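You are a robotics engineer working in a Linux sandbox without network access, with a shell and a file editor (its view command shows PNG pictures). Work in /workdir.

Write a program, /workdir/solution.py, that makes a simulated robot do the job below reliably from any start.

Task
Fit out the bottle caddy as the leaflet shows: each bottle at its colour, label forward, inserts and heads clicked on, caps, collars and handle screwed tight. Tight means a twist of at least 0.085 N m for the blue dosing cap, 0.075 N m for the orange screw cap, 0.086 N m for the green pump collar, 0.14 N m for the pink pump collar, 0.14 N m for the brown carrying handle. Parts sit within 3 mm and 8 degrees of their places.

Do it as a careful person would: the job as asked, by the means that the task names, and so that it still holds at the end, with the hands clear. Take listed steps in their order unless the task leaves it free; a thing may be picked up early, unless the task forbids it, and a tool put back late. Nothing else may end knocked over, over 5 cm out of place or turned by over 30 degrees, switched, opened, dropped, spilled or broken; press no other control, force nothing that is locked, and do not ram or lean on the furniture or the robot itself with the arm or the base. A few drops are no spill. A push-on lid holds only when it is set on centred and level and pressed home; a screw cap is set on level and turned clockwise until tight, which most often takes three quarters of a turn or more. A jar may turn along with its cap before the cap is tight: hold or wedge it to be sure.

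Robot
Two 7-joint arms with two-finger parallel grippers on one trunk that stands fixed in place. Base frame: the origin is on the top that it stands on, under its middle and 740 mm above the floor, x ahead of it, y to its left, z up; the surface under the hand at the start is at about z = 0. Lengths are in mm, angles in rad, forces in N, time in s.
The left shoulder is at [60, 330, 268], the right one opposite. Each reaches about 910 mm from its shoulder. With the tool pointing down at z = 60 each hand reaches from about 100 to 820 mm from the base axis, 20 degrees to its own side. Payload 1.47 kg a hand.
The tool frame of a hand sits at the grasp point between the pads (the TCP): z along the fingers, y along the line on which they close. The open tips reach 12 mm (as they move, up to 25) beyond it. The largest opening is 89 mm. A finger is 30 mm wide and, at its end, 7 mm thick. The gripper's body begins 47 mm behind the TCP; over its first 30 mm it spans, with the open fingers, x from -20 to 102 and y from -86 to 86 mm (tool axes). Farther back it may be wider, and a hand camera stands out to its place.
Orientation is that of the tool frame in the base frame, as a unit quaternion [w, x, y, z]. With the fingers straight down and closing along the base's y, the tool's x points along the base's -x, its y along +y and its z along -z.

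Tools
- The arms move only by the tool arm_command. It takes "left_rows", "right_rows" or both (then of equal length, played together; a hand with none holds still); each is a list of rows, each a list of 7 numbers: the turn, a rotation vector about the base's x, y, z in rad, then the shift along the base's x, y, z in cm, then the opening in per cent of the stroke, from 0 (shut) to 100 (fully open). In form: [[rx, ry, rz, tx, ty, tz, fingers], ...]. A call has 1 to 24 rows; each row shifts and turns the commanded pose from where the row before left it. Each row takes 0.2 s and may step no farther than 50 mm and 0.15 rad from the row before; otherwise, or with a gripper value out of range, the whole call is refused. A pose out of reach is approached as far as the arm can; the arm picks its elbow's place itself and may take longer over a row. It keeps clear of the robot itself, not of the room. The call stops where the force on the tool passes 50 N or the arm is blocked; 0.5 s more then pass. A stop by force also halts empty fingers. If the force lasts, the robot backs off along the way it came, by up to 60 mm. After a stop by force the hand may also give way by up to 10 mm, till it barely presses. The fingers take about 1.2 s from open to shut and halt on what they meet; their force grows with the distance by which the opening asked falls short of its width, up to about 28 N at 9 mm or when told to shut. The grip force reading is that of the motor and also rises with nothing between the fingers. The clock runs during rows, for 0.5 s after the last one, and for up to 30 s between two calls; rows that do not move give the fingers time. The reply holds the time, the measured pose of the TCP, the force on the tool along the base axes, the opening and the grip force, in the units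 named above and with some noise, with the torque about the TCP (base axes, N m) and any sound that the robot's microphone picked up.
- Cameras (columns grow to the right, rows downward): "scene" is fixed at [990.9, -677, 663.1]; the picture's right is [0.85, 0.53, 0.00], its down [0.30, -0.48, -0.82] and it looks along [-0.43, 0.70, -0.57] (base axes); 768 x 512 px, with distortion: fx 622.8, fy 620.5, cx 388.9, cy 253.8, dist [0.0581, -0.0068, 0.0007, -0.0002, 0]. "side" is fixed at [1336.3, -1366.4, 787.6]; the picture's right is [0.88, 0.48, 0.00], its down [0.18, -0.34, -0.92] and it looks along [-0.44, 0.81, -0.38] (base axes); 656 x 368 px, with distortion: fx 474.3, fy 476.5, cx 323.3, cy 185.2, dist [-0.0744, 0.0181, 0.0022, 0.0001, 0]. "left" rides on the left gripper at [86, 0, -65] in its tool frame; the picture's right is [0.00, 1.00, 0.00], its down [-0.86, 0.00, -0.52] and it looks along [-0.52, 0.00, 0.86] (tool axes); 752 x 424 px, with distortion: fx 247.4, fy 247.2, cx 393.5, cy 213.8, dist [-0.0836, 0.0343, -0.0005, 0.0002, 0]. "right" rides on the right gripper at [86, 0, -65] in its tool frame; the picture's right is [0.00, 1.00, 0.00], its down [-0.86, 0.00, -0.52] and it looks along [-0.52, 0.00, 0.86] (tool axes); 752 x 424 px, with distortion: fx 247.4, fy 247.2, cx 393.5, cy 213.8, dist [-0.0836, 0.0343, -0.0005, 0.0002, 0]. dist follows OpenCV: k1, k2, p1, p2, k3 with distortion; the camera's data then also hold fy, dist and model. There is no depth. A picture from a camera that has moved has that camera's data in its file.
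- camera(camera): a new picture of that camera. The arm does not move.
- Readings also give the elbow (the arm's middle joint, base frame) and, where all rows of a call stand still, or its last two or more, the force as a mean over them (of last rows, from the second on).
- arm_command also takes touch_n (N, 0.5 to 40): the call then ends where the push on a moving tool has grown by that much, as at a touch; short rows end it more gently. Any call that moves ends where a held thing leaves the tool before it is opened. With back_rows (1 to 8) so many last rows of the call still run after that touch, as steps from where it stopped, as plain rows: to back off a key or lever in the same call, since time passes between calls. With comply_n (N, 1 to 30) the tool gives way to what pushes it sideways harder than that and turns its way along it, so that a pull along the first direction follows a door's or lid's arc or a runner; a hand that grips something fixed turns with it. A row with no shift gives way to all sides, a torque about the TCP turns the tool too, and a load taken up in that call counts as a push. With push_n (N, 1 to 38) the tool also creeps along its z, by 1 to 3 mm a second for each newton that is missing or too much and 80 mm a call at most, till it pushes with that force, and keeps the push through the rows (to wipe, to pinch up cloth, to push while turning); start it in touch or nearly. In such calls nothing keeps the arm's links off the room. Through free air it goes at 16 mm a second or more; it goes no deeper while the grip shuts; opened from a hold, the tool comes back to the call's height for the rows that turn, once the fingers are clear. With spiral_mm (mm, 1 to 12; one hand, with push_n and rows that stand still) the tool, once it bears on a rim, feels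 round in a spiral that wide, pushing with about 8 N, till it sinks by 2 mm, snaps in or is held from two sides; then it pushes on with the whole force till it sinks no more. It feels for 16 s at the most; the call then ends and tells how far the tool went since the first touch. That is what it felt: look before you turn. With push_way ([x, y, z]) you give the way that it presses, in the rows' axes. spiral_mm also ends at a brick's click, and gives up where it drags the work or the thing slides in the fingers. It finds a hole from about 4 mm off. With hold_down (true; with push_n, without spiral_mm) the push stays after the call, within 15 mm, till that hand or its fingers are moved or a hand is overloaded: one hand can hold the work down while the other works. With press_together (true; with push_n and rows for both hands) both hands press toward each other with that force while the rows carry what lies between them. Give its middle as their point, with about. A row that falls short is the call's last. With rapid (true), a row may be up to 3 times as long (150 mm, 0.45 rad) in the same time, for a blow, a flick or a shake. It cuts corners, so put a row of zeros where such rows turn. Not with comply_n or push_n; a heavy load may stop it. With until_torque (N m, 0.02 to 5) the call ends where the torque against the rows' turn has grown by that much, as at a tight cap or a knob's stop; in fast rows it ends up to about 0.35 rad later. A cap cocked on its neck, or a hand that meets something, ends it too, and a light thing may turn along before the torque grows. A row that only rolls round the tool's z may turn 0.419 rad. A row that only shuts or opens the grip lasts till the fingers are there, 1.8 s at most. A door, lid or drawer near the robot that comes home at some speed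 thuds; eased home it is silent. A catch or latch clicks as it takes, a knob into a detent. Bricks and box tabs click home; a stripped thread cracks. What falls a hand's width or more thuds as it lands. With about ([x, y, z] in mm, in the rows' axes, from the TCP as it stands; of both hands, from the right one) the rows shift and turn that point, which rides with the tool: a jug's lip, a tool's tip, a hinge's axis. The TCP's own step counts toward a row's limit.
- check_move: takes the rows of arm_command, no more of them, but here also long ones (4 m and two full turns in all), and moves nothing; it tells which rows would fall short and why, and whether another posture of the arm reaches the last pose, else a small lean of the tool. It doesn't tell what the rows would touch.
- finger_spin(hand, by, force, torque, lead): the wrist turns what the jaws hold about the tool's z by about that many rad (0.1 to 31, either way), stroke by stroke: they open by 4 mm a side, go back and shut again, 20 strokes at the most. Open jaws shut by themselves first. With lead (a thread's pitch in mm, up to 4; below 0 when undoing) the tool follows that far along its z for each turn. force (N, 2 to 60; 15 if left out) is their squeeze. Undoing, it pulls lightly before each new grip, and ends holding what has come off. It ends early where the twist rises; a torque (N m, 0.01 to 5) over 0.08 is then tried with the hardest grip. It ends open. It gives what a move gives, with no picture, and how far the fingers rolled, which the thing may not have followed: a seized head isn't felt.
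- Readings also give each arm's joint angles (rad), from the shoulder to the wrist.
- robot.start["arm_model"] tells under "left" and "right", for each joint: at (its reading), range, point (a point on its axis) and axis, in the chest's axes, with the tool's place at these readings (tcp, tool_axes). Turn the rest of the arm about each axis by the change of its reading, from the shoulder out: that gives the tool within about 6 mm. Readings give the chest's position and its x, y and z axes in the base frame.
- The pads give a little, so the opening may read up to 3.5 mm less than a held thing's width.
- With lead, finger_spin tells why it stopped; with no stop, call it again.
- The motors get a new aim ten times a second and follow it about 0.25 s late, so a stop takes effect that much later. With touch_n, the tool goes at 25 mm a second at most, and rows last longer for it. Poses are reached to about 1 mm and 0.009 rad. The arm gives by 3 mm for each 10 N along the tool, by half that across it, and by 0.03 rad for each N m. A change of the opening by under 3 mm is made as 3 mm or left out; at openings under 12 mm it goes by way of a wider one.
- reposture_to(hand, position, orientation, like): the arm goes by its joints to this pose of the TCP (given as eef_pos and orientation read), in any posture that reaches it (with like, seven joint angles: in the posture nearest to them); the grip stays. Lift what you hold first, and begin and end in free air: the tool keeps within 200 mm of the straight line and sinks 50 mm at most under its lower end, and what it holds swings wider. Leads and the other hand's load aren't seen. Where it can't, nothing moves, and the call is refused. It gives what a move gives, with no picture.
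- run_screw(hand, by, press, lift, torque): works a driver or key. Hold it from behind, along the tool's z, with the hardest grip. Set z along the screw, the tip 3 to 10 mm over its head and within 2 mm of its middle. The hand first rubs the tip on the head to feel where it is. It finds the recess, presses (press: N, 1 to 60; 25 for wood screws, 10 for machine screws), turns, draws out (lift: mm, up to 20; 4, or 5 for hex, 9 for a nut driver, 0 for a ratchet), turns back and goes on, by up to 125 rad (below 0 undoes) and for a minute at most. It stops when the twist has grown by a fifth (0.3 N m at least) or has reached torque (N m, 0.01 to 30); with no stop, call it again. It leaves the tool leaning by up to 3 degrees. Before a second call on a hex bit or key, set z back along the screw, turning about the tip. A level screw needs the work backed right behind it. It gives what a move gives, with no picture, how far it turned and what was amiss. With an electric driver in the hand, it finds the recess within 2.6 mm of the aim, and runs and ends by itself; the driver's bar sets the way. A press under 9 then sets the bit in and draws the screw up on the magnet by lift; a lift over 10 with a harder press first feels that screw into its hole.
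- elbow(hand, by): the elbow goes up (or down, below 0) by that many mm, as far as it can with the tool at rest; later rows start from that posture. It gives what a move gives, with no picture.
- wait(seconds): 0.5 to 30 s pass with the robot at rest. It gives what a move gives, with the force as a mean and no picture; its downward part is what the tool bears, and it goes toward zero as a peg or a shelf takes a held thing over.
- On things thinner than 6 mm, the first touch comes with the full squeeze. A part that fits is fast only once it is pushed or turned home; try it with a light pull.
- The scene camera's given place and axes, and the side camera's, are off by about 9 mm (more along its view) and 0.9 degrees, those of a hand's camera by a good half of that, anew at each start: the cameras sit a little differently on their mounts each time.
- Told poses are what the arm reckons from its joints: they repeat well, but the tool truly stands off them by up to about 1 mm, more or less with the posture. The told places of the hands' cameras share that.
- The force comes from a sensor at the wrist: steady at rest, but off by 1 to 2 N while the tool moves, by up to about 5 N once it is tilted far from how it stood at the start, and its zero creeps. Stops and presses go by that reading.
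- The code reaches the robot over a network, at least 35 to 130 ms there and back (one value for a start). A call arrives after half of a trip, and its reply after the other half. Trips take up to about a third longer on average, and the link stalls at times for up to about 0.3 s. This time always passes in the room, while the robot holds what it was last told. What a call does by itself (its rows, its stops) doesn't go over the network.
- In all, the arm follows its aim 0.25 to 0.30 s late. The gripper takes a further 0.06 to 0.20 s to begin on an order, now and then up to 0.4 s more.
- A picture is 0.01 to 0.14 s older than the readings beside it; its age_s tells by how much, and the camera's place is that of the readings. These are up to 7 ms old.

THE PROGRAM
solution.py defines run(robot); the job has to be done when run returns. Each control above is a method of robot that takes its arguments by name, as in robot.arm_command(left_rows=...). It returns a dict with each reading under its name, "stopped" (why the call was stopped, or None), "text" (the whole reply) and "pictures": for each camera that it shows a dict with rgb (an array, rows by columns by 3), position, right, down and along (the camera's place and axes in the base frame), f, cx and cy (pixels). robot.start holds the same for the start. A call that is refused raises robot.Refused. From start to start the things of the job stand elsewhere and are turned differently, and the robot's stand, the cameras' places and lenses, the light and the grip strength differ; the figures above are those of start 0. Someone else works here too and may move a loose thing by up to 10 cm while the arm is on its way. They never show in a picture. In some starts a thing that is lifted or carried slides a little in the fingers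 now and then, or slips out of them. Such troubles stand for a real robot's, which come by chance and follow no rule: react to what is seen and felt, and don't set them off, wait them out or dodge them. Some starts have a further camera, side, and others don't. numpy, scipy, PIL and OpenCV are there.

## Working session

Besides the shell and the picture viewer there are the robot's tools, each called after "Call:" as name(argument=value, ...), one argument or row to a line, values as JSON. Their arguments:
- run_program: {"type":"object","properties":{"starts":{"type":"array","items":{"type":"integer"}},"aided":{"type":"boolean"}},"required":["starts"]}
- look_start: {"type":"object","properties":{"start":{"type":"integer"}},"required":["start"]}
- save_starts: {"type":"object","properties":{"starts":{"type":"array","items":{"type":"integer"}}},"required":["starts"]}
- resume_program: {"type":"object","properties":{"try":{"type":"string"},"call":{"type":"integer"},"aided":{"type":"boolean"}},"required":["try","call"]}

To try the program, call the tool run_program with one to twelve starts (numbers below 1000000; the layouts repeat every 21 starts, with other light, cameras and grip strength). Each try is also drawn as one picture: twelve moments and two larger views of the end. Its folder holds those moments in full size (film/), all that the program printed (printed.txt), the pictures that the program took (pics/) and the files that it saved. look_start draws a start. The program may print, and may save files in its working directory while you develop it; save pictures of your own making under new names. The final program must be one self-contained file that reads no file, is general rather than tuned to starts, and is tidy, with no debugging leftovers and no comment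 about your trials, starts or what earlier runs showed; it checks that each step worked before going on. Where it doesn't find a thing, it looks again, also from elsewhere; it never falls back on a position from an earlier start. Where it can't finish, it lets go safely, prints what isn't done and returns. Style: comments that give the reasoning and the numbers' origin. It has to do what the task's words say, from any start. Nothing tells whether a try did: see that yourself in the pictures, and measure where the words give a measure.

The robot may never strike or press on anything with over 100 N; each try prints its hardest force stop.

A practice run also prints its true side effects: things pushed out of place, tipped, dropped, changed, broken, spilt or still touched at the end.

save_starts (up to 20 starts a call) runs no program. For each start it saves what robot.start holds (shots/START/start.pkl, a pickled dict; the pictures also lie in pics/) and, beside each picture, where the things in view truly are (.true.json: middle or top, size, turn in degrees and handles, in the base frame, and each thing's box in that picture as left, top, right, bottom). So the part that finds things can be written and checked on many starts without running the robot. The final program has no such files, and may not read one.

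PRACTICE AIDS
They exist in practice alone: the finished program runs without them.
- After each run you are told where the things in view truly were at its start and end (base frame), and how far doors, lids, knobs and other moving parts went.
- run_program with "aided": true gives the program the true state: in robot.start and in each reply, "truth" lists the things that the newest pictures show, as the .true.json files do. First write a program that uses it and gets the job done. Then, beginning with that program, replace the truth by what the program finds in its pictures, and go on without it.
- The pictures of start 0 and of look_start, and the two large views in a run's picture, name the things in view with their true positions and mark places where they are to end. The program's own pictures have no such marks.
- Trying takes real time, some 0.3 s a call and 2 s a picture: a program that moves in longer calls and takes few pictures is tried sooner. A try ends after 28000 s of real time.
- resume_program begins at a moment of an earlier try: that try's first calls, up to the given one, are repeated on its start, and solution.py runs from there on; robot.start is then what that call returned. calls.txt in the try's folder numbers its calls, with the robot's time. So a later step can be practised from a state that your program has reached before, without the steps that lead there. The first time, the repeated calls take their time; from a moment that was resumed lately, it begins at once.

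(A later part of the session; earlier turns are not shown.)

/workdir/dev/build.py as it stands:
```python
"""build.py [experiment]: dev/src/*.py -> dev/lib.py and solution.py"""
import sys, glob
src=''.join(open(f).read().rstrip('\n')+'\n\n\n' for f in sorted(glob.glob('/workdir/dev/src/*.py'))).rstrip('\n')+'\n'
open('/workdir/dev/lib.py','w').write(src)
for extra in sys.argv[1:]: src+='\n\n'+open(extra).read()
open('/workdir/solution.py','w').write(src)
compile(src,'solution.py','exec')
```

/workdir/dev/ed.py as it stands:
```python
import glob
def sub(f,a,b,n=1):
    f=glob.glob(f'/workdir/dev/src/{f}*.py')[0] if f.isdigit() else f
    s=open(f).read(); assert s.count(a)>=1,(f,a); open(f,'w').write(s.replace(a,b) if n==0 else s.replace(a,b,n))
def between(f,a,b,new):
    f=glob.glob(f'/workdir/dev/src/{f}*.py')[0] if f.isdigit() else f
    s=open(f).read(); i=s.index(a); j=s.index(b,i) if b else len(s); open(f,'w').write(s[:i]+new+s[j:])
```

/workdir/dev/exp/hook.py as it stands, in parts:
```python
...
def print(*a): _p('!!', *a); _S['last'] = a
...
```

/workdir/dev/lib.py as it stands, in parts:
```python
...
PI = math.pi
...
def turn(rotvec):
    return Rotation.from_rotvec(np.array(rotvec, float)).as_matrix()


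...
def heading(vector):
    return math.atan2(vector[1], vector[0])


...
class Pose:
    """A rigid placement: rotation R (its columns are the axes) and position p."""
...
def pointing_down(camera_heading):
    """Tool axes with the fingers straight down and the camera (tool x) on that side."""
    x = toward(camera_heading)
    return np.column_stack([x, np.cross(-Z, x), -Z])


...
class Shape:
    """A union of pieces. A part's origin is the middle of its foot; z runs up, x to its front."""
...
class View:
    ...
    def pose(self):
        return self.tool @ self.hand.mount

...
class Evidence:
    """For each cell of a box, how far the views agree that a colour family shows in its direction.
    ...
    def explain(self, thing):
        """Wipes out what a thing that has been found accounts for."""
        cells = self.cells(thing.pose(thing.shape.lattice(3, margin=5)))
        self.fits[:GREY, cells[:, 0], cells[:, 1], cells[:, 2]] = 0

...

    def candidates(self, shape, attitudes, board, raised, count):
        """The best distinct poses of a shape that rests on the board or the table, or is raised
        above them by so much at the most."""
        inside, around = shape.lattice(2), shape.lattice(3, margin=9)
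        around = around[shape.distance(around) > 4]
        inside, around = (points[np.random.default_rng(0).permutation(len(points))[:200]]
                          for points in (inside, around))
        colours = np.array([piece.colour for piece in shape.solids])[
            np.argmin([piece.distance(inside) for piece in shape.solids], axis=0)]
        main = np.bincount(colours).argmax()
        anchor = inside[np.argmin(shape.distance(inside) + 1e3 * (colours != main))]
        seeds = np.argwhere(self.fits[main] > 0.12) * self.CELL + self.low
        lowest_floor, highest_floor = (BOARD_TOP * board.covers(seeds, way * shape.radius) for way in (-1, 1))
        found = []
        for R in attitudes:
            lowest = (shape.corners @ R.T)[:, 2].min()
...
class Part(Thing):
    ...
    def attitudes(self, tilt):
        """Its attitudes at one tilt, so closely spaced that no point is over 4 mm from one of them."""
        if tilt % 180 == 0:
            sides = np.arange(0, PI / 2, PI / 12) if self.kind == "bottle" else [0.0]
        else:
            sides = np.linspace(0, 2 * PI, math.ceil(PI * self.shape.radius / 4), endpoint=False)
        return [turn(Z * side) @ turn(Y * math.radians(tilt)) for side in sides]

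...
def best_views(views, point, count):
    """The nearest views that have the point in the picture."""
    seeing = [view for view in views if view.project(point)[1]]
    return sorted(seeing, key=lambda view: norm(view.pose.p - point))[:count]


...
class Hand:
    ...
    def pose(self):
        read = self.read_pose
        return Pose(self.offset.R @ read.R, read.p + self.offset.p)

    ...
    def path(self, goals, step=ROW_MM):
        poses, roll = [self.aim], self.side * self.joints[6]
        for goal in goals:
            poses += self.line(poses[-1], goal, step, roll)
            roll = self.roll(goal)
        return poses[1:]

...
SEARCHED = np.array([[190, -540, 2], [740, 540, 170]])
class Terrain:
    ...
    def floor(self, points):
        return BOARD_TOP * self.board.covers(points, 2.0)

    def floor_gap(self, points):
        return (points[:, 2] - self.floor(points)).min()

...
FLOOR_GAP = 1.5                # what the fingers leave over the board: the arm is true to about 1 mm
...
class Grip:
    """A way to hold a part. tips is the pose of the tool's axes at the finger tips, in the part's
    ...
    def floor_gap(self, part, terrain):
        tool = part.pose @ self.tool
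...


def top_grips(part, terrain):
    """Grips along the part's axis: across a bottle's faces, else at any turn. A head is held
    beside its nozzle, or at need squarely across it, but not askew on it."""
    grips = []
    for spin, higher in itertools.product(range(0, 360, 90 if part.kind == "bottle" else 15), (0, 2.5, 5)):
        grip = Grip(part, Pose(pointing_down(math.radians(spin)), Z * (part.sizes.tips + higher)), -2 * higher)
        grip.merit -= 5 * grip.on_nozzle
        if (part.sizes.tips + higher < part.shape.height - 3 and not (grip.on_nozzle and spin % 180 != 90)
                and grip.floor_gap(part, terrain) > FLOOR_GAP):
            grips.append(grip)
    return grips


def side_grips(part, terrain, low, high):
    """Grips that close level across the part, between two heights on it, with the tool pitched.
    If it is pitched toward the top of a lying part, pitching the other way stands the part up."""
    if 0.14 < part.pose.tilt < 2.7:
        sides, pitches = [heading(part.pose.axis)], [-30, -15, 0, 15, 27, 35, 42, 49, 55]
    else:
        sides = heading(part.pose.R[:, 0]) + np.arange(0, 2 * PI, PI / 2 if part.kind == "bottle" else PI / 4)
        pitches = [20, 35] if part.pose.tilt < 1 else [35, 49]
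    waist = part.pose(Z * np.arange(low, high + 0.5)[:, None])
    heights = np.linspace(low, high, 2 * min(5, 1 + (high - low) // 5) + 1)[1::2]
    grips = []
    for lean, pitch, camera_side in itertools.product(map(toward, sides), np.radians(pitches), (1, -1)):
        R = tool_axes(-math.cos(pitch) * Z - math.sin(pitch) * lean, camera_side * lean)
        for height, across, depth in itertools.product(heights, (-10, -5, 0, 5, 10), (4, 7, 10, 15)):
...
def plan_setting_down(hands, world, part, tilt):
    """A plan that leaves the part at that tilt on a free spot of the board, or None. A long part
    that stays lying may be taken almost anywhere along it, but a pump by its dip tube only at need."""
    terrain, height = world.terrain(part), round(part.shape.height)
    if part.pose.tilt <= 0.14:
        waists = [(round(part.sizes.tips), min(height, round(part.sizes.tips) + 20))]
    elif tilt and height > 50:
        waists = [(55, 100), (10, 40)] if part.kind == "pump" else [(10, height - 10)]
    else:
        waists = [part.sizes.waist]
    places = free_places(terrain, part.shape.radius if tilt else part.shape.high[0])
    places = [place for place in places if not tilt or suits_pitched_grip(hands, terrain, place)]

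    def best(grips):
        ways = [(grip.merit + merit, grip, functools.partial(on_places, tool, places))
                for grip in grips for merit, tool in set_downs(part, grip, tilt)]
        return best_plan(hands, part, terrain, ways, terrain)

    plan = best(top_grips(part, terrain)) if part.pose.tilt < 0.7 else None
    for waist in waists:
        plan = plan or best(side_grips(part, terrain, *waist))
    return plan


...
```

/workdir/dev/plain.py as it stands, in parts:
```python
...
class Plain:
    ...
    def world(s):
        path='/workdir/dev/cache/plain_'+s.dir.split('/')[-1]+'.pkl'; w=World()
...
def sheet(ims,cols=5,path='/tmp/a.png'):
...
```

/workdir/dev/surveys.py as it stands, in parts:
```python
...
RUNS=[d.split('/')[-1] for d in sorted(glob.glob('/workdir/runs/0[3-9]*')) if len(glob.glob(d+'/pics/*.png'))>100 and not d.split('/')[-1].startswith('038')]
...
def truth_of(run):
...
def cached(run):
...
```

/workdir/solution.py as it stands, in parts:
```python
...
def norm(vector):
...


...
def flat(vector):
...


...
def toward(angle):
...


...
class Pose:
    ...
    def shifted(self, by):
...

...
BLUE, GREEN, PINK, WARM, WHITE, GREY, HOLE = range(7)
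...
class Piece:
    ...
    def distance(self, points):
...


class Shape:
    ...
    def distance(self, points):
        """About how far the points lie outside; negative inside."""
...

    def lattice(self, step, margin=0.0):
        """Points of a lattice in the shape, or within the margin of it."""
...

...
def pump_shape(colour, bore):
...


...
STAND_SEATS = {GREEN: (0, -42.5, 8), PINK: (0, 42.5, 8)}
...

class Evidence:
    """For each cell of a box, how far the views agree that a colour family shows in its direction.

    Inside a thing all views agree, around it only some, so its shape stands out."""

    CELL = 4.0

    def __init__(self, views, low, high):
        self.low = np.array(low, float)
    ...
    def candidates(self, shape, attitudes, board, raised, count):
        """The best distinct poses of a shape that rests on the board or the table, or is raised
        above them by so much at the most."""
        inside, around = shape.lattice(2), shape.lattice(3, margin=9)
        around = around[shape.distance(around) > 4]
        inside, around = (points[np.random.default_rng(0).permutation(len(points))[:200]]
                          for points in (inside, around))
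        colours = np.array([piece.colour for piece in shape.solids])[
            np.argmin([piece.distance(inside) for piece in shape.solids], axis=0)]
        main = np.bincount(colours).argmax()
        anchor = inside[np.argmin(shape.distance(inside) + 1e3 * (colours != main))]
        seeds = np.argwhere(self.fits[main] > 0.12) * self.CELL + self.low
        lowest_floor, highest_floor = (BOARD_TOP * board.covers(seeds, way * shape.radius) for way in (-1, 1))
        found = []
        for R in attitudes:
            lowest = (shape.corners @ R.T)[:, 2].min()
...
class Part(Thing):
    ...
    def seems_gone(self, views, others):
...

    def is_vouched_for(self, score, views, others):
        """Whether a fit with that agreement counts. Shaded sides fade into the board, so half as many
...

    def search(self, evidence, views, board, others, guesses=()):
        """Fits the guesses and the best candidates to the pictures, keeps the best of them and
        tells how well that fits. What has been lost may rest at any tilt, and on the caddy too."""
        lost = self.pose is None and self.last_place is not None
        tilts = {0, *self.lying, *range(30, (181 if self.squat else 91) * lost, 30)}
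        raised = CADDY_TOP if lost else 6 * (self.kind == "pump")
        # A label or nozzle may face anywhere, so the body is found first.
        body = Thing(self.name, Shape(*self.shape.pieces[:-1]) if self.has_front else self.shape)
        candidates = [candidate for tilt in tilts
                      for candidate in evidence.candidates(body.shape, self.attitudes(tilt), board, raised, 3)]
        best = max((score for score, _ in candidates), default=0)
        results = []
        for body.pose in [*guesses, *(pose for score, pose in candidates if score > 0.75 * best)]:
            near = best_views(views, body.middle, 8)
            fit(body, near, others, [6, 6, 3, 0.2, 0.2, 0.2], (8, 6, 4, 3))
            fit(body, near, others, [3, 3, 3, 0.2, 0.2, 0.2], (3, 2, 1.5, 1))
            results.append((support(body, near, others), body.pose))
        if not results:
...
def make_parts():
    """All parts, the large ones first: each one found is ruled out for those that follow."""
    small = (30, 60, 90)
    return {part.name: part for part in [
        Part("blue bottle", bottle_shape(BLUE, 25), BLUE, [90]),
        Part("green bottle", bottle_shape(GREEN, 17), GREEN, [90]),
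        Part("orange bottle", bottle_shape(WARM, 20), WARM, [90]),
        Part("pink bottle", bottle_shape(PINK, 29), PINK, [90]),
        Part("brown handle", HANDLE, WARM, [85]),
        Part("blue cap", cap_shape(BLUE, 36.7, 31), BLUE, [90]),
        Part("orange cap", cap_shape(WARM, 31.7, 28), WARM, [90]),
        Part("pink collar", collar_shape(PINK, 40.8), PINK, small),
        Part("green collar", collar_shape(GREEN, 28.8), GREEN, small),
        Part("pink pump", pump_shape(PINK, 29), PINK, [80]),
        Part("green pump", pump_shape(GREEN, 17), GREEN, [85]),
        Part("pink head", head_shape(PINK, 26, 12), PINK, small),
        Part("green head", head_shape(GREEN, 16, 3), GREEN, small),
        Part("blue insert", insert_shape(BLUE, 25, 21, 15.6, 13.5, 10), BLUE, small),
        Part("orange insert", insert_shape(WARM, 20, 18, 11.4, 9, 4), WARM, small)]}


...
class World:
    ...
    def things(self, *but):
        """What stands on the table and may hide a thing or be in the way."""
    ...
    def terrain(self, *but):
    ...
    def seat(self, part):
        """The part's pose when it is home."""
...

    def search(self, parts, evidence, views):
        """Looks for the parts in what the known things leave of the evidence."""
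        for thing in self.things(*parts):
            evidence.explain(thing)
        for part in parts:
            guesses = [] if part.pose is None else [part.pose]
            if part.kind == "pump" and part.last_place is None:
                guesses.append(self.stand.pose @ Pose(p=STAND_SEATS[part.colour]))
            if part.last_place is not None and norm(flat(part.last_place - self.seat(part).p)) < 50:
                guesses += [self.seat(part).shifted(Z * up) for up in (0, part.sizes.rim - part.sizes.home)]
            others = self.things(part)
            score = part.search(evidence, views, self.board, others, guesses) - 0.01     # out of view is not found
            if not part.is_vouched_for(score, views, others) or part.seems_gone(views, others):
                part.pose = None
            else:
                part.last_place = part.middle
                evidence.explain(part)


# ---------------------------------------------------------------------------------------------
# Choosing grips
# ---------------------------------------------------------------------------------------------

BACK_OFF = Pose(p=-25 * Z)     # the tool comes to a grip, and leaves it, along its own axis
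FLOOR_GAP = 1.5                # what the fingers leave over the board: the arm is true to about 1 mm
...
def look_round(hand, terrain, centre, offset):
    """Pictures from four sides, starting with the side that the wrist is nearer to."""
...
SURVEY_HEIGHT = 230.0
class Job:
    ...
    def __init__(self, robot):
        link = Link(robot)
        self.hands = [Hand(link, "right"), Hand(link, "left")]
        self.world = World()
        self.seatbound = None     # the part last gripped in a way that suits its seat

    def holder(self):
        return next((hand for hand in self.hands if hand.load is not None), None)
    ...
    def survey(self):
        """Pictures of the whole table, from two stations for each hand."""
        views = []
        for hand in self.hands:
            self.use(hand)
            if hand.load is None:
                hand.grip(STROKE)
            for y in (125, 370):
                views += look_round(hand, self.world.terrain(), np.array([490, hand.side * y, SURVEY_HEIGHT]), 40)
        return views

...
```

```bash
cd /workdir/dev; ps aux | grep surveys | head; cp -r src /tmp/src_039; python - <<'E'
from ed import *
between('45','def top_grips','def side_grips','''def top_grips(part, terrain, asides=(0,)):
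    """Grips along the part's axis, or so far aside along the pads: across a bottle's faces, else
    at any turn. A head is held beside its nozzle, or at need squarely across it, but not askew on it."""
    grips = []
    for spin, higher, aside in itertools.product(range(0, 360, 90 if part.kind == "bottle" else 15),
                                                 (0, 2.5, 5), asides):
        R = pointing_down(math.radians(spin))
        grip = Grip(part, Pose(R, Z * (part.sizes.tips + higher) + aside * R[:, 0]), -2 * higher)
        grip.merit -= 5 * grip.on_nozzle
        if (part.sizes.tips + higher < part.shape.height - 3 and not (grip.on_nozzle and spin % 180 != 90)
                and grip.floor_gap(part, terrain) > FLOOR_GAP):
            grips.append(grip)
    return grips


''')
sub('45','''def side_grips(part, terrain, low, high):
    """Grips that close level across the part, between two heights on it, with the tool pitched.
    If it is pitched toward the top of a lying part, pitching the other way stands the part up."""
    if 0.14 < part.pose.tilt < 2.7:
        sides, pitches = [heading(part.pose.axis)], [-30, -15, 0, 15, 27, 35, 42, 49, 55]
    else:''','''def side_grips(part, terrain, low, high, by_ends=False):
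    """Grips that close level across the part, between two heights on it, or else on its ends, with the
    tool pitched. If it is pitched toward the top of a lying part, pitching the other way stands the part up."""
    if by_ends:
        sides, pitches = [heading(part.pose.axis) + PI / 2], [-35, -15, 0, 15, 35]
    elif 0.14 < part.pose.tilt < 2.7:
        sides, pitches = [heading(part.pose.axis)], [-30, -15, 0, 15, 27, 35, 42, 49, 55]
    else:''')
sub('45','''    plan = best(top_grips(part, terrain)) if part.pose.tilt < 0.7 else None
    for waist in waists:
        plan = plan or best(side_grips(part, terrain, *waist))
    return plan''','''    def choices():
        """The firmest grips come first; the others are for a part that lies close to something."""
        if part.pose.tilt < 0.7:
            yield top_grips(part, terrain)
            yield top_grips(part, terrain, (-8, 8))
        for waist in waists:
            yield side_grips(part, terrain, *waist)
        if part.squat and tilt and abs(part.pose.tilt - PI / 2) < 0.4:
            yield side_grips(part, terrain, 0, height, by_ends=True)

    return next(filter(None, map(best, choices())), None)''')
E
python build.py; for s in 15 24 54 99 103 106; do A=4 python layouts.py $s | cut -c1-600; done
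```

```text
agent     7536  0.0  0.0   4320  2644 ?        S    06:11   0:00 grep surveys
ok  15 | 19 t1626 cpu89 22 270 1273 j1 0.20 j7 2.89  blue bottle t91 r tool35>56 w44 room20; blue insert t35 r tool0>23 w30 room20; pink pump t83 l tool27>56 w34 room20; green head t92 l tool15>19 w18 room20; green head t92 l tool27>41 w19 room20; brown handle t88 r tool55>33 w16 room20 | 
ok  24 | 7 t1631 cpu82 28 266 1271 j1 0.17 j7 2.88  blue bottle t90 r tool55>35 w45 room20; pink pump t83 l tool27>56 w34 room20; green head t90 l tool0>1 w18 room20; green head t90 l tool27>39 w19 room20; brown handle t91 r tool0>0 w22 room14; brown handle t91 r tool35>56 w16 room20 | 
ok  54 | 6 t1470 cpu71 17 236 1123 j1 0.24 j7 2.80  pink pump t85 l tool49>36 w34 room9; brown handle t88 l tool35>53 w16 room6 | 
BAD 99 | blue bottle: no way was found to grip the blue bottle | blue bottle: no way was found to grip the blue bottle | blue bottle: no way was found to grip the blue bottle | blue bottle: no way was found to grip the blue bottle | FAIL Trouble('the blue bottle could not be fitted') | 20 t328 cpu31 20 74 294 j1 0.20 j7 2.60   | 
ok  103 | 11 t1568 cpu67 19 260 1216 j1 0.18 j7 2.75  blue insert t29 r tool15>32 w30 room20; pink pump t83 l tool27>56 w34 room14; pink head t90 l tool15>15 w18 room20; pink head t90 l tool55>17 w38 room20; brown handle t84 r tool55>29 w16 room20 | 
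BAD 106 | green head: no way was found to grip the green head | green head: no way was found to grip the green head | green head: no way was found to grip the green head | green head: no way was found to grip the green head | FAIL Trouble('the green head could not be fitted') | 10 t1227 cpu62 17 234 1010 j1 0.24 j7 2.73 {('pink pump', 'pink head'): (2.8)} pink pump t84 l tool49>35 w34 room4 | 
```

```bash
sleep 570; cat /tmp/b0.txt /tmp/b1.txt
```

```text
033_start10 68s ghea 0.54 [-0.  1. -2.] t3 y82;
033_start15 109s
033_start17 121s
033_start20 110s
033_start33 105s bcap 0.64 [-3. -1. -3.] t2 y0; ocap 0.62 [-3. -1. -3.] t1 y0;
034_start16 72s
034_start34 72s
034_start44 68s
034_start46 74s
034_start49 70s
035_start63 67s
035_start71 70s
035_start73 74s
033_start14 71s
033_start16 97s
033_start19 108s bbot 0.31 [20. -1. -2.] t-1 y0;
033_start24 96s
033_start34 108s
034_start20 89s
034_start43 73s
034_start45 71s
034_start47 70s
034_start54 67s
035_start69 74s pbot 0.61 [-0.  1. -1.] t0 y91;
035_start72 71s
035_start74 73s bcap 0.33 [-0.  1. -2.] t1 y0;
```

```bash
cd /workdir/dev; cat > t_cand.py <<'E'
from surveys import *
import inspect, textwrap
src=textwrap.dedent(inspect.getsource(Evidence.candidates))
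old=src[src.index('    inside, around = (points[np.random'):src.index('    colours = np.array')]
def variant(power):
    new='''    def sample(points):
        level=np.floor(points[:,2]/6).astype(int); level-=level.min(); share=np.bincount(level)[level]**-%f
        return points[np.random.default_rng(0).choice(len(points),min(200,len(points)),False,share/share.sum())]
    inside,around=sample(inside),sample(around)
'''%power
    d={}; exec(src.replace(old,new),lib.__dict__,d); return d['candidates']
VAR={'A':Evidence.candidates,'H':variant(0.5),'B':variant(1.0)}
k,n=map(int,sys.argv[1:3]); only=sys.argv[3:]
for run in [r for r in RUNS if not only or r in only][k::n]:
    w,hands,views=cached(run); ev=Evidence(views,*SEARCHED); T=truth_of(run)
    for th in (w.caddy,w.stand): ev.explain(th)
    out=[]
    for name,p in w.parts.items():
        tr=T[NAMES[name]]
        if p.pose is None:
            R=turn(Z*np.radians(-137))@turn(Y*np.radians(83)); p.pose=Pose(R,np.array([430.3,316,25.6])-R@p.shape.middle)
        if not p.squat and not (p.kind=='pump' and tr['tilt']<10):
            shape=Shape(*p.shape.pieces[:-1]) if p.has_front else p.shape; res=[]
            for v,f in VAR.items():
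                c=[x for tilt in {0,*p.lying} for x in f(ev,shape,p.attitudes(tilt),w.board,6*(p.kind=='pump'),10)]
                c.sort(key=lambda x:-x[0]); ends=[shape.middle*0,shape.middle*2]
                good=[i for i,(s,q) in enumerate(c) if np.abs(q(ends)-p.pose(ends)).max()<14]
                bad=[s for s,q in c if np.abs(q(ends)-p.pose(ends)).max()>30]
                res.append((v,good[0] if good else 99,c[good[0]][0]/max(bad[0] if bad else .01,.01) if good else 0))
            out.append((name,tr['tilt'],res))
        ev.explain(p)
    print(run,json.dumps(out),flush=True)
E
sleep 560; cat /tmp/b0.txt /tmp/b1.txt | grep -v 's$'; cat /tmp/b0.txt /tmp/b1.txt | wc -l
```

```text
033_start10 68s ghea 0.54 [-0.  1. -2.] t3 y82;
033_start33 105s bcap 0.64 [-3. -1. -3.] t2 y0; ocap 0.62 [-3. -1. -3.] t1 y0;
033_start19 108s bbot 0.31 [20. -1. -2.] t-1 y0;
035_start69 74s pbot 0.61 [-0.  1. -1.] t0 y91;
035_start74 73s bcap 0.33 [-0.  1. -2.] t1 y0;
035_start78 74s bbot 0.54 [-1. -4. -1.] t1 y0;
035_start81 74s ghea 0.63 [-0.  0. -2.] t1 y16;
42
```

```bash
cd /workdir/dev; while pgrep -f surveys.py >/dev/null; do sleep 5; done; cat /tmp/b0.txt /tmp/b1.txt | grep -v 's$' | tail -8; (python t_cand.py 0 2 > /tmp/c0.txt 2>&1 &) ; (python t_cand.py 1 2 > /tmp/c1.txt 2>&1 &); sleep 200; cat /tmp/c0.txt | cut -c1-600 | head -3
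```

```text
033_start33 105s bcap 0.64 [-3. -1. -3.] t2 y0; ocap 0.62 [-3. -1. -3.] t1 y0;
039_start117 64s bcap 0.27 [-0.  2. -3.] t0 y0;
033_start19 108s bbot 0.31 [20. -1. -2.] t-1 y0;
035_start69 74s pbot 0.61 [-0.  1. -1.] t0 y91;
035_start74 73s bcap 0.33 [-0.  1. -2.] t1 y0;
035_start78 74s bbot 0.54 [-1. -4. -1.] t1 y0;
035_start81 74s ghea 0.63 [-0.  0. -2.] t1 y16;
039_start120 64s bbot 0.52 [-2. -3. -1.] t1 y0; pink pump NONE 0.09;
Traceback (most recent call last):
  File "/workdir/dev/t_cand.py", line 32, in <module>
    print(run,json.dumps(out),flush=True)
```

```bash
cd /workdir/dev; sed -i 's/json.dumps(out)/json.dumps(out,default=float)/' t_cand.py; (python t_cand.py 0 2 > /tmp/c0.txt 2>&1 &) ; (python t_cand.py 1 2 > /tmp/c1.txt 2>&1 &); sleep 560; cat /tmp/c0.txt | cut -c1-600 | head -2; cat /tmp/c?.txt | wc -l
```

```text
033_start10 [["blue bottle", 90, [["A", 1, 0.9708139896392822], ["H", 0, 1.028693437576294], ["B", 5, 0.9174798130989075]]], ["green bottle", 0, [["A", 0, 1.710951805114746], ["H", 0, 1.5633509159088135], ["B", 0, 1.7823246717453003]]], ["orange bottle", 0, [["A", 0, 1.6585034132003784], ["H", 0, 1.8318767547607422], ["B", 0, 1.7378487586975098]]], ["pink bottle", 0, [["A", 0, 1.4562220573425293], ["H", 0, 1.6601892709732056], ["B", 0, 1.8286850452423096]]], ["brown handle", 85, [["A", 0, 1.387505054473877], ["H", 0, 1.297048568725586], ["B", 0, 1.137319803237915]]], ["pink pump", 83, [["A", 0
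033_start15 [["blue bottle", 90, [["A", 0, 1.0879865884780884], ["H", 0, 1.0142278671264648], ["B", 0, 1.0628979206085205]]], ["green bottle", 0, [["A", 0, 1.5833877325057983], ["H", 0, 1.5612093210220337], ["B", 0, 1.8009798526763916]]], ["orange bottle", 0, [["A", 0, 1.6120723485946655], ["H", 0, 1.8234765529632568], ["B", 0, 1.8664087057113647]]], ["pink bottle", 0, [["A", 0, 1.5394781827926636], ["H", 0, 1.878685712814331], ["B", 0, 1.9327166080474854]]], ["brown handle", 84, [["A", 0, 1.6398202180862427], ["H", 0, 1.5268932580947876], ["B", 0, 1.3242112398147583]]], ["pink pump", 83, [["A
36
```

```bash
cd /workdir/dev; while pgrep -f t_cand.py >/dev/null; do sleep 5; done; cat > /tmp/cs.py <<'E'
import json,collections,numpy as np
D=collections.defaultdict(list)
for l in [*open('/tmp/c0.txt'),*open('/tmp/c1.txt')]:
    run,j=l.split(' ',1)
    for name,tilt,res in json.loads(j):
        D[(name.split()[1],tilt>45)].append((run,name,res))
for k,v in D.items():
    print(k,len(v))
    for i,var in enumerate('AHB'):
        r=np.array([x[2][i][1:] for x in v])
        print('   ',var,'rank>0:',(r[:,0]>0).sum(),'rank>2:',(r[:,0]>2).sum(),'ratio min %.2f p10 %.2f med %.2f'%(r[:,1].min(),np.percentile(r[:,1],10),np.median(r[:,1])))
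for run,name,res in D[('pump',True)]+D[('bottle',True)]: print(run,name,[(a,b,round(c,2)) for a,b,c in res])
E
python /tmp/cs.py
```

```text
('bottle', True) 23
    A rank>0: 5 rank>2: 1 ratio min 0.92 p10 0.96 med 1.09
    H rank>0: 2 rank>2: 0 ratio min 0.80 p10 1.01 med 1.07
    B rank>0: 6 rank>2: 3 ratio min 0.00 p10 0.93 med 1.06
('bottle', False) 177
    A rank>0: 3 rank>2: 0 ratio min 0.97 p10 1.32 med 1.60
    H rank>0: 0 rank>2: 0 ratio min 1.09 p10 1.45 med 1.66
    B rank>0: 0 rank>2: 0 ratio min 1.46 p10 1.63 med 1.86
('handle', True) 46
    A rank>0: 0 rank>2: 0 ratio min 1.22 p10 1.31 med 1.51
    H rank>0: 0 rank>2: 0 ratio min 1.09 p10 1.19 med 1.34
    B rank>0: 0 rank>2: 0 ratio min 1.05 p10 1.10 med 1.25
('pump', True) 50
    A rank>0: 4 rank>2: 3 ratio min 0.00 p10 1.01 med 1.07
    H rank>0: 3 rank>2: 3 ratio min 0.00 p10 1.14 med 1.38
    B rank>0: 4 rank>2: 3 ratio min 0.00 p10 1.14 med 1.55
('handle', False) 4
    A rank>0: 0 rank>2: 0 ratio min 1.71 p10 1.74 med 1.81
    H rank>0: 0 rank>2: 0 ratio min 2.39 p10 2.43 med 2.51
    B rank>0: 0 rank>2: 0 ratio min 2.30 p10 2.36 med 3.18
033_start10 pink pump [('A', 0, 1.03), ('H', 0, 1.07), ('B', 0, 1.44)]
033_start15 pink pump [('A', 3, 0.95), ('H', 0, 1.45), ('B', 0, 1.68)]
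033_start17 pink pump [('A', 0, 1.16), ('H', 0, 1.63), ('B', 0, 1.66)]
033_start20 pink pump [('A', 0, 1.11), ('H', 0, 1.26), ('B', 0, 1.47)]
033_start33 pink pump [('A', 0, 1.04), ('H', 0, 1.16), ('B', 0, 1.2)]
034_start16 pink pump [('A', 0, 1.09), ('H', 0, 1.28), ('B', 0, 1.75)]
034_start34 pink pump [('A', 0, 1.03), ('H', 99, 0), ('B', 99, 0)]
034_start44 pink pump [('A', 0, 1.1), ('H', 0, 1.24), ('B', 0, 1.45)]
034_start46 pink pump [('A', 0, 1.07), ('H', 0, 1.41), ('B', 0, 1.48)]
034_start49 pink pump [('A', 0, 1.11), ('H', 0, 1.46), ('B', 0, 1.52)]
035_start63 pink pump [('A', 0, 1.2), ('H', 0, 1.74), ('B', 0, 1.94)]
035_start71 pink pump [('A', 0, 1.04), ('H', 0, 1.15), ('B', 0, 1.71)]
035_start73 pink pump [('A', 0, 1.04), ('H', 0, 1.33), ('B', 0, 1.16)]
035_start77 pink pump [('A', 0, 1.05), ('H', 0, 1.53), ('B', 0, 1.64)]
035_start80 pink pump [('A', 0, 1.16), ('H', 0, 1.53), ('B', 0, 1.71)]
036_start105 pink pump [('A', 0, 1.21), ('H', 0, 1.62), ('B', 0, 1.97)]
036_start107 pink pump [('A', 0, 1.07), ('H', 0, 1.31), ('B', 0, 1.43)]
036_start109 pink pump [('A', 0, 1.06), ('H', 0, 1.36), ('B', 0, 1.32)]
036_start111 pink pump [('A', 0, 1.04), ('H', 0, 1.28), ('B', 0, 1.55)]
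036_start113 pink pump [('A', 0, 1.09), ('H', 0, 1.36), ('B', 0, 1.95)]
039_start115 pink pump [('A', 0, 1.06), ('H', 0, 1.07), ('B', 0, 1.37)]
039_start117 pink pump [('A', 0, 1.07), ('H', 0, 1.36), ('B', 0, 1.54)]
039_start119 pink pump [('A', 0, 1.05), ('H', 0, 1.48), ('B', 0, 1.57)]
039_start121 pink pump [('A', 0, 1.1), ('H', 0, 1.31), ('B', 0, 1.73)]
039_start123 pink pump [('A', 0, 1.05), ('H', 0, 1.43), ('B', 0, 1.75)]
033_start14 pink pump [('A', 0, 1.06), ('H', 0, 1.4), ('B', 0, 1.69)]
033_start16 pink pump [('A', 0, 1.06), ('H', 0, 1.29), ('B', 0, 1.65)]
033_start19 pink pump [('A', 0, 1.07), ('H', 0, 1.45), ('B', 0, 1.87)]
033_start24 pink pump [('A', 0, 1.09), ('H', 0, 1.42), ('B', 1, 0.98)]
033_start34 pink pump [('A', 0, 1.0), ('H', 99, 0), ('B', 99, 0)]
034_start20 pink pump [('A', 0, 1.1), ('H', 0, 1.23), ('B', 0, 1.42)]
034_start43 pink pump [('A', 0, 1.06), ('H', 0, 1.37), ('B', 0, 1.71)]
034_start45 pink pump [('A', 0, 1.05), ('H', 0, 1.33), ('B', 0, 1.07)]
034_start47 pink pump [('A', 0, 1.12), ('H', 0, 1.44), ('B', 0, 1.36)]
034_start54 pink pump [('A', 0, 1.07), ('H', 0, 1.23), ('B', 0, 1.51)]
035_start69 pink pump [('A', 0, 1.04), ('H', 0, 1.39), ('B', 0, 1.6)]
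035_start72 pink pump [('A', 0, 1.04), ('H', 0, 1.27), ('B', 0, 1.15)]
035_start74 pink pump [('A', 0, 1.14), ('H', 0, 1.51), ('B', 0, 1.56)]
035_start78 pink pump [('A', 1, 0.99), ('H', 0, 1.44), ('B', 0, 1.78)]
035_start81 pink pump [('A', 0, 1.04), ('H', 0, 1.44), ('B', 0, 1.67)]
036_start106 pink pump [('A', 0, 1.07), ('H', 0, 1.41), ('B', 0, 1.88)]
036_start108 pink pump [('A', 0, 1.1), ('H', 0, 1.55), ('B', 0, 1.26)]
036_start110 pink pump [('A', 0, 1.12), ('H', 0, 1.4), ('B', 0, 1.73)]
036_start112 pink pump [('A', 0, 1.12), ('H', 0, 1.51), ('B', 0, 1.31)]
036_start114 pink pump [('A', 0, 1.1), ('H', 0, 1.34), ('B', 0, 1.53)]
039_start116 pink pump [('A', 0, 1.08), ('H', 0, 1.57), ('B', 0, 1.53)]
039_start118 pink pump [('A', 0, 1.01), ('H', 99, 0), ('B', 99, 0)]
039_start120 pink pump [('A', 99, 0), ('H', 0, 1.23), ('B', 0, 1.93)]
039_start122 pink pump [('A', 0, 1.19), ('H', 0, 1.4), ('B', 0, 1.38)]
039_start124 pink pump [('A', 99, 0), ('H', 0, 1.46), ('B', 0, 1.77)]
033_start10 blue bottle [('A', 1, 0.97), ('H', 0, 1.03), ('B', 5, 0.92)]
033_start15 blue bottle [('A', 0, 1.09), ('H', 0, 1.01), ('B', 0, 1.06)]
033_start17 blue bottle [('A', 0, 1.1), ('H', 0, 1.05), ('B', 0, 1.08)]
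033_start20 blue bottle [('A', 0, 1.09), ('H', 0, 1.03), ('B', 1, 0.98)]
034_start34 orange bottle [('A', 0, 1.03), ('H', 0, 1.09), ('B', 0, 1.0)]
034_start46 blue bottle [('A', 0, 1.18), ('H', 0, 1.15), ('B', 0, 1.06)]
035_start63 blue bottle [('A', 0, 1.2), ('H', 0, 1.16), ('B', 0, 1.14)]
035_start73 blue bottle [('A', 1, 0.92), ('H', 1, 0.99), ('B', 99, 0)]
035_start80 blue bottle [('A', 0, 1.06), ('H', 0, 1.05), ('B', 0, 1.1)]
036_start105 blue bottle [('A', 0, 1.2), ('H', 0, 1.12), ('B', 0, 1.09)]
036_start109 blue bottle [('A', 0, 1.21), ('H', 0, 1.2), ('B', 0, 1.08)]
039_start115 blue bottle [('A', 1, 0.98), ('H', 0, 1.02), ('B', 4, 0.87)]
033_start19 blue bottle [('A', 2, 0.96), ('H', 1, 0.8), ('B', 1, 0.96)]
033_start24 blue bottle [('A', 0, 1.09), ('H', 0, 1.11), ('B', 0, 1.09)]
033_start34 orange bottle [('A', 0, 1.03), ('H', 0, 1.07), ('B', 0, 1.03)]
034_start20 blue bottle [('A', 0, 1.09), ('H', 0, 1.04), ('B', 1, 0.97)]
034_start45 blue bottle [('A', 0, 1.1), ('H', 0, 1.11), ('B', 0, 1.12)]
035_start78 blue bottle [('A', 0, 1.04), ('H', 0, 1.02), ('B', 0, 1.04)]
036_start108 blue bottle [('A', 0, 1.11), ('H', 0, 1.07), ('B', 0, 1.1)]
039_start118 orange bottle [('A', 0, 1.02), ('H', 0, 1.08), ('B', 0, 1.07)]
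039_start120 blue bottle [('A', 0, 1.08), ('H', 0, 1.03), ('B', 0, 1.05)]
039_start122 blue bottle [('A', 0, 1.11), ('H', 0, 1.08), ('B', 0, 1.08)]
039_start124 blue bottle [('A', 3, 0.94), ('H', 0, 1.21), ('B', 0, 1.09)]
```

```bash
cd /workdir/dev; cat > /tmp/d4.py <<'E'
import sys; sys.path.insert(0,'/workdir/dev'); sys.argv=['x','0','1','none']
from t_cand import *
for run in ('039_start118',):
    w,hands,views=cached(run); ev=Evidence(views,*SEARCHED); p=w.parts['pink pump']
    print(truth_of(run)['thick foam pump'],p.middle,p.pose.axis)
    for th in (w.caddy,w.stand): ev.explain(th)
    for n,q in w.parts.items():
        if q is p: break
        ev.explain(q)
    for v,f in VAR.items():
        for s,q in f(ev,p.shape,p.attitudes(80),w.board,6,5): print(v,round(s,3),q(p.shape.middle),q.axis)
    sheet([around(v,p,[],300,1.3) for v in best_views(views,p.middle,8)],4)
E
python /tmp/d4.py
```

```text
{'name': 'thick foam pump', 'centre': [628.0, 387.0, 22.0], 'size': [34.0, 34.0, 110.0], 'yaw': 116.0, 'tilt': 90, 'foot_top_z': [-1.0, 44.0], 'box': [457, 250, 481, 290]} [626.2  386.24  22.15] [ 0.9   0.44 -0.01]
A 0.589 [625.56 384.49  24.84] [0.9  0.41 0.17]
A 0.582 [662.44 403.51  24.84] [-0.9  -0.41  0.17]
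A 0.548 [632.23 376.8   24.84] [0.53 0.83 0.17]
A 0.531 [655.77 411.2   24.84] [-0.53 -0.83  0.17]
A 0.531 [664.07 396.    24.84] [-0.98  0.    0.17]
H 0.508 [627.25 385.64  26.53] [0.9  0.41 0.17]
H 0.439 [664.75 406.36  22.53] [-0.9  -0.41  0.17]
H 0.387 [618.3  394.    22.53] [0.98 0.   0.17]
H 0.382 [654.33 411.49  26.53] [-0.53 -0.83  0.17]
H 0.374 [636.   374.91  22.53] [0.41 0.9  0.17]
B 0.421 [625.15 384.67  28.15] [0.9  0.41 0.17]
B 0.32 [662.85 403.33  24.15] [-0.9  -0.41  0.17]
B 0.264 [664.01 394.    28.15] [-0.98  0.    0.17]
B 0.25 [666.12 184.56  12.15] [-0.28 -0.94  0.17]
B 0.247 [661.19 385.04  24.15] [-0.9   0.41  0.17]
```

```bash
cd /workdir/dev; python - <<'E'
from ed import *
sub('22','''        inside, around = shape.lattice(2), shape.lattice(3, margin=9)
        around = around[shape.distance(around) > 4]
        inside, around = (points[np.random.default_rng(0).permutation(len(points))[:200]]
                          for points in (inside, around))
''','''        inside, around = shape.lattice(2), shape.lattice(3, margin=9)
        inside, around = telling_sample(inside), telling_sample(around[shape.distance(around) > 4])
''')
sub('22','''class Evidence:''','''def telling_sample(points):
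    """Up to 200 of a shape's points. Thin stretches (a neck, a dip tube) get more than their share,
    because they are what tells it from other patches of its colour."""
    level = (points[:, 2] - points[:, 2].min()).astype(int) // 6
    share = np.bincount(level)[level] ** -0.5
    return points[np.random.default_rng(0).choice(len(points), min(200, len(points)), False, share / share.sum())]


class Evidence:''')
sub('26','''    def search(self, evidence, views, board, others, guesses=()):
        """Fits the guesses and the best candidates to the pictures, keeps the best of them and
        tells how well that fits. What has been lost may rest at any tilt, and on the caddy too."""''','''    def search(self, evidence, views, board, others, guesses, count):
        """Fits the guesses and so many candidates of each tilt to the pictures, keeps the best of them
        and tells how well that fits. What has been lost may rest at any tilt, and on the caddy too."""''')
sub('26','self.attitudes(tilt), board, raised, 3)]','self.attitudes(tilt), board, raised, count)]')
sub('26','''pump_shape(PINK, 29), PINK, [80])''','''pump_shape(PINK, 29), PINK, [80, 90])''')
between('40','''    def search(self, parts, evidence, views):''',None,'''    def search(self, parts, evidence, views):
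        """Looks for the parts in what the known things leave of the evidence. Those that are missed
        are looked for again, more thoroughly, when the others no longer mislead."""
        for thing in self.things(*parts):
            evidence.explain(thing)
        for part in [part for part in parts if not self.find(part, evidence, views, 3)]:
            self.find(part, evidence, views, 10)

    def find(self, part, evidence, views, count):
        """Looks for a part where it is likely to be and at so many other places; tells if it is found."""
        guesses = [] if part.pose is None else [part.pose]
        if part.kind == "pump" and part.last_place is None:
            guesses.append(self.stand.pose @ Pose(p=STAND_SEATS[part.colour]))
        if part.last_place is not None and norm(flat(part.last_place - self.seat(part).p)) < 50:
            guesses += [self.seat(part).shifted(Z * up) for up in (0, part.sizes.rim - part.sizes.home)]
        others = self.things(part)
        score = part.search(evidence, views, self.board, others, guesses, count) - 0.01     # out of view is not found
        if not part.is_vouched_for(score, views, others) or part.seems_gone(views, others):
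            part.pose = None
            return False
        part.last_place = part.middle
        evidence.explain(part)
        return True
''')
sub('60','''        self.seatbound = None     # the part last gripped in a way that suits its seat
''','''        self.seatbound = None     # the part last gripped in a way that suits its seat
        self.surveys = 0          # how often the whole table has been looked at
''')
sub('60','''        """Pictures of the whole table, from two stations for each hand."""
        views = []
''','''        """Pictures of the whole table, from two stations for each hand; each time from somewhere else."""
        views, aside = [], 50 * toward(2.4 * self.surveys) * (self.surveys > 0)
        self.surveys += 1
''')
sub('60','''                views += look_round(hand, self.world.terrain(), np.array([490, hand.side * y, SURVEY_HEIGHT]), 40)''','''                views += look_round(hand, self.world.terrain(), aside + [490, hand.side * y, SURVEY_HEIGHT], 40)''')
E
python build.py; awk 'length>120' ../solution.py; cat exp/hook.py | head -70
```

```text
# ---- development hooks ----
import os, pickle, time, traceback, resource, builtins
np.set_printoptions(precision=1, suppress=True, linewidth=220, formatter={'float_kind': lambda v: '%.1f' % v})
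_log = open('log.txt', 'w', buffering=1); _obs = open('obs.pkl', 'wb'); _S = dict(n=0, t=0.0, job=None, truth={}, depth=0)
_NAMES={'brown handle':'brown carrying handle','blue cap':'blue dosing cap','orange cap':'orange screw cap','pink collar':'pink pump collar','green collar':'green pump collar','pink pump':'thick foam pump','green pump':'thin spray pump','pink head':'pink foam head','green head':'green spray head','blue insert':'pale blue pour spout','orange insert':'pale orange dropper plug','caddy':'wooden bottle caddy'}
def _p(tag, *a): builtins.print(tag, _S['n'], '%.0fs' % _S['t'], *a, file=_log)
def print(*a): _p('!!', *a); _S['last'] = a
def _ps(P): return 'None' if P is None else '%s t%.1f y%.1f' % (P.p, np.degrees(P.tilt), np.degrees(heading(P.R[:, 0])))
_call = Link.call
def _call2(self, name, **k):
    _S['n'] += 1
    try: r = _call(self, name, **k)
    except Refusal as e: _S['n'] -= 1; _p('~~', str(e)[:100], np.round(k.get('like', []), 2).tolist()); raise
    _S['t'] = self.readings['time']
    for t in r.get('truth') or []: _S['truth'][t['name']] = dict(t, n=_S['n'])
    h = k.get('hand') or k.get('camera') or ('left' if 'left_rows' in k else 'right')
    rows = k.get(h + '_rows'); opts = {a: b for a, b in k.items() if not a.endswith('rows') and a not in ('hand', 'camera', 'position', 'orientation', 'like')}
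    heard = [l for l in r.get('text','').split('\n') if 'heard' in l or 'reach' in l]
    if name == 'camera': _p('. ', 'camera', h)
    else: _p('. ', h[0], name[:3], len(rows or []), opts or '', np.array(r[h + '_eef_pos']), 'F', np.array(r[h + '_force']), 'Tz%.3f o%.1f j1 %.2f j7 %.2f' % (r[h + '_torque'][2], r[h + '_opening'], r[h + '_joint angles'][0], r[h + '_joint angles'][6]), (r['stopped'] or '')[:150], *heard)
    return r
Link.call = _call2
def _state():
    j = _S['job']; w = j.world
    return dict(n=_S['n'], poses={t.name: t.pose and (t.pose.R, t.pose.p) for t in (w.board, w.caddy, w.stand, w.leaflet, *w.parts.values())}, fitted=[p.name for p in w.fitted],
                last={p.name: p.last_place for p in w.parts.values()},
                hands={h.name: dict(mount=(h.mount.R, h.mount.p), balance=h.balance, opening=h.opening, asked=h.asked, load=h.load and h.load.name, hold=h.hold and (h.hold.R, h.hold.p), aim=(h.aim.R, h.aim.p), offset=(h.offset.R, h.offset.p), parked=h.parked, joints=h.joints) for h in j.hands})
_look = Hand.look
def _look2(self):
    v = _look(self); pickle.dump(dict(_state(), kind='view', hand=self.name, tool=(v.tool.R, v.tool.p), truth={k: t for k, t in _S['truth'].items() if t['n'] == _S['n']}), _obs); _obs.flush(); return v
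Hand.look = _look2
def _err(part, pose=None):
    pose = pose or part.pose; t = _S['truth'].get(_NAMES.get(part.name, part.name))
    if pose is None or t is None: return ''
    return 'err%s t%.0f/%.0f y%.0f/%.0f age%d' % (pose((part.shape.low + part.shape.high) / 2) - t['centre'], np.degrees(pose.tilt), t['tilt'], np.degrees(heading(pose.R[:, 1])), t['yaw'], _S['n'] - t['n'])
def _trace(owner, name, after=None):
    f = owner[name] if isinstance(owner, dict) else getattr(owner, name)
    def g(*a, **k):
        names = [x.name for x in a if isinstance(x, (Thing, Hand))]
        if after is None: _p('> ', name, *names)
        r = f(*a, **k)
        if after and not (name == 'refit' and 'reaches' in k and r > 0.28): _p('< ', name, *names, after(r, *a))
        return r
    owner.__setitem__(name, g) if isinstance(owner, dict) else setattr(owner, name, g)
for _n in 'pick set_down place press screw square_bottle'.split(): _trace(globals(), _n)
for _n in 'survey review examine shift free_up put_aside recover'.split(): _trace(Job, _n)
_trace(globals(), 'look_over', lambda r, h, w, p: '%.1f %.1f lean %.1f turn %.1f ' % (r[0], r[1], np.degrees(r[2]), np.degrees(r[3])) + _err(p))
_fit = fit
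def fit(thing, views, others, *a, **k):
    if thing.name != 'load': return _fit(thing, views, others, *a, **k)
    P = thing.pose; b = agreement(thing, views, others); r = _fit(thing, views, others, *a, **k); T = views[0].tool
    _S['load'] = '%.2f>%.2f d%s r%s ' % (b, r, (thing.middle - P(thing.shape.middle)) @ T.R, np.degrees(rotvec(thing.pose.R @ P.R.T)) @ T.R); return r
_trace(globals(), 'follow_load', lambda r, h, w, v, *a: _S['load'] + _err(h.load, h.pose @ h.hold))
_trace(globals(), 'best_plan', lambda r, hs, p, *a: r and '%s lean %.0f>%.0f width %.0f open %.0f cpu %.0f' % (r.hand.name, np.degrees(angle_between((p.pose @ r.grip.tool).axis, -Z)), np.degrees(angle_between(r.end.axis, -Z)), r.grip.width, r.opening, time.process_time()))
_trace(Part, 'refit', lambda r, p, v, *a: '%.2f nv%d %s ' % (r, len(v), _ps(p.pose)) + _err(p))
_refit = Part.refit
_trace(Part, 'search', lambda r, p, *a: '%.2f %s ' % (r, _ps(p.pose)) + _err(p))
_trace(World, 'refit_caddy', lambda r, w, v: '%s %s ' % (r, _ps(w.caddy.pose)) + _err(w.caddy))
_trace(World, 'refit_bottle', lambda r, w, b, v: '%.2f %s ' % (r, _ps(b.pose)) + _err(b))
_do = Job.do; _states = []
def _do2(self, part):
    _states.append(_state()); pickle.dump(_states, open('states.pkl', 'wb')); _p('##', part.name, 'cpu %.0f' % time.process_time())
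    if STOP_AT and part.kind == STOP_AT: raise Trouble('stop asked')
    return _do(self, part)
Job.do = _do2
def restore(job, s):
    w = job.world
    for t in (w.board, w.caddy, w.stand, w.leaflet, *w.parts.values()): t.pose = s['poses'][t.name] and Pose(*s['poses'][t.name])
    w.fitted = [w.parts[n] for n in s['fitted']]
    for p in w.parts.values(): p.last_place = s['last'][p.name]
```

```bash
cd /workdir/dev; (python surveys.py 0 2 > /tmp/n0.txt 2>&1 &) ; (python surveys.py 1 2 > /tmp/n1.txt 2>&1 &) ; for r in 121 122 124; do echo == $r; grep -n -B14 -A6 '^!!' ../runs/039_start$r/log.txt | grep -v '^[0-9]*-\. ' | cut -c1-170 | head -40; done
```

```text
== 121
1277-<  995 1363s refit brown handle 0.73 nv2 [623.0 -16.9 17.9] t87.1 y173.7 err[1.2 0.9 -0.2] t87/88 y-113/52 age0
1283-<  1000 1368s refit brown handle 0.70 nv3 [622.8 -17.1 18.2] t87.3 y169.5 err[1.0 0.8 -0.3] t87/88 y-113/52 age0
1285:!! 1001 1369s brown handle: the fingers closed to 16 mm on the brown handle
1286->  1001 1369s recover brown handle
1290->  1004 1373s review
--
1552-<  1227 1756s refit_caddy True [424.5 -60.3 8.0] t0.0 y1.4 err[0.5 0.7 0.0] t0/0 y91/91 age0
1553-<  1227 1756s refit brown handle 0.74 nv3 [424.7 -60.3 45.8] t0.2 y1.6 err[0.5 0.5 -0.2] t0/0 y92/-86 age0
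1554-<  1227 1756s look_over left brown handle 0.2 0.8 lean 0.2 turn 0.0 err[0.5 0.5 -0.2] t0/0 y92/-86 age0
1556:!! 1228 1761s The caddy is fitted out.
== 122
507:!! 437 637s pink bottle: the pink bottle does not enter its seat
508->  437 637s recover pink bottle
509->  437 637s review
--
1966-<  1594 2268s refit_caddy True [423.7 30.6 8.0] t0.0 y-0.2 err[-1.2 -0.4 -0.0] t0/0 y90/90 age0
1967-<  1594 2268s refit brown handle 0.67 nv3 [424.2 31.0 45.5] t0.1 y-0.1 err[-0.8 -0.2 -0.5] t0/0 y90/84 age0
1968-<  1594 2268s look_over left brown handle 0.5 0.5 lean 0.1 turn 0.0 err[-0.8 -0.2 -0.5] t0/0 y90/84 age0
1972:!! 1597 2275s The caddy is fitted out.
== 124
1423-<  1124 1624s refit_caddy True [422.9 -67.3 8.0] t0.0 y0.3 err[-2.0 1.7 -0.0] t0/0 y90/90 age0
1424-<  1124 1624s refit_bottle green bottle 0.67 [422.5 -117.4 14.1] t0.0 y-0.3 err[-2.3 1.6 -1.8] t0/0 y90/91 age0
1425-<  1124 1624s refit green head 0.82 nv3 [423.9 -118.5 129.2] t3.5 y5.3 err[-0.9 1.1 -1.2] t3/4 y95/92 age0
1426-<  1124 1624s look_over left green head 0.5 -0.8 lean 3.5 turn 5.0 err[-0.9 1.1 -1.2] t3/4 y95/92 age0
1427:!! 1124 1624s green head: the green head is not home
1428->  1124 1624s recover green head
1429->  1124 1624s review
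--
1585-<  1247 1795s refit brown handle 0.73 nv2 [529.1 342.6 11.6] t84.6 y-52.4 err[-1.5 0.9 -1.3] t85/85 y30/57 age0
1591-<  1252 1801s refit brown handle 0.72 nv3 [529.2 342.4 11.8] t84.7 y-44.5 err[-1.4 0.6 -1.2] t85/85 y30/57 age0
1595-<  1255 1803s follow_load left 0.54>0.55 d[0.1 0.1 -0.1] r[0.0 0.1 -0.0] err[-1.9 0.5 -1.3] t85/85 y30/58 age0
1596->  1255 1803s set_down left
1598:!! 1256 1805s brown handle: the brown handle has slipped
1599->  1256 1805s recover brown handle
1603->  1259 1809s review
--
1808-<  1437 2164s refit_caddy True [423.5 -65.9 8.0] t0.0 y-0.7 err[-1.4 1.1 -0.0] t0/0 y89/89 age0
1809-<  1437 2164s refit brown handle 0.79 nv3 [423.5 -66.6 45.2] t0.1 y0.2 err[-1.3 0.4 -0.8] t0/0 y90/-160 age0
1810-<  1437 2164s look_over left brown handle 0.8 0.2 lean 0.1 turn 0.0 err[-1.3 0.4 -0.8] t0/0 y90/-160 age0
1812:!! 1438 2169s The caddy is fitted out.
```

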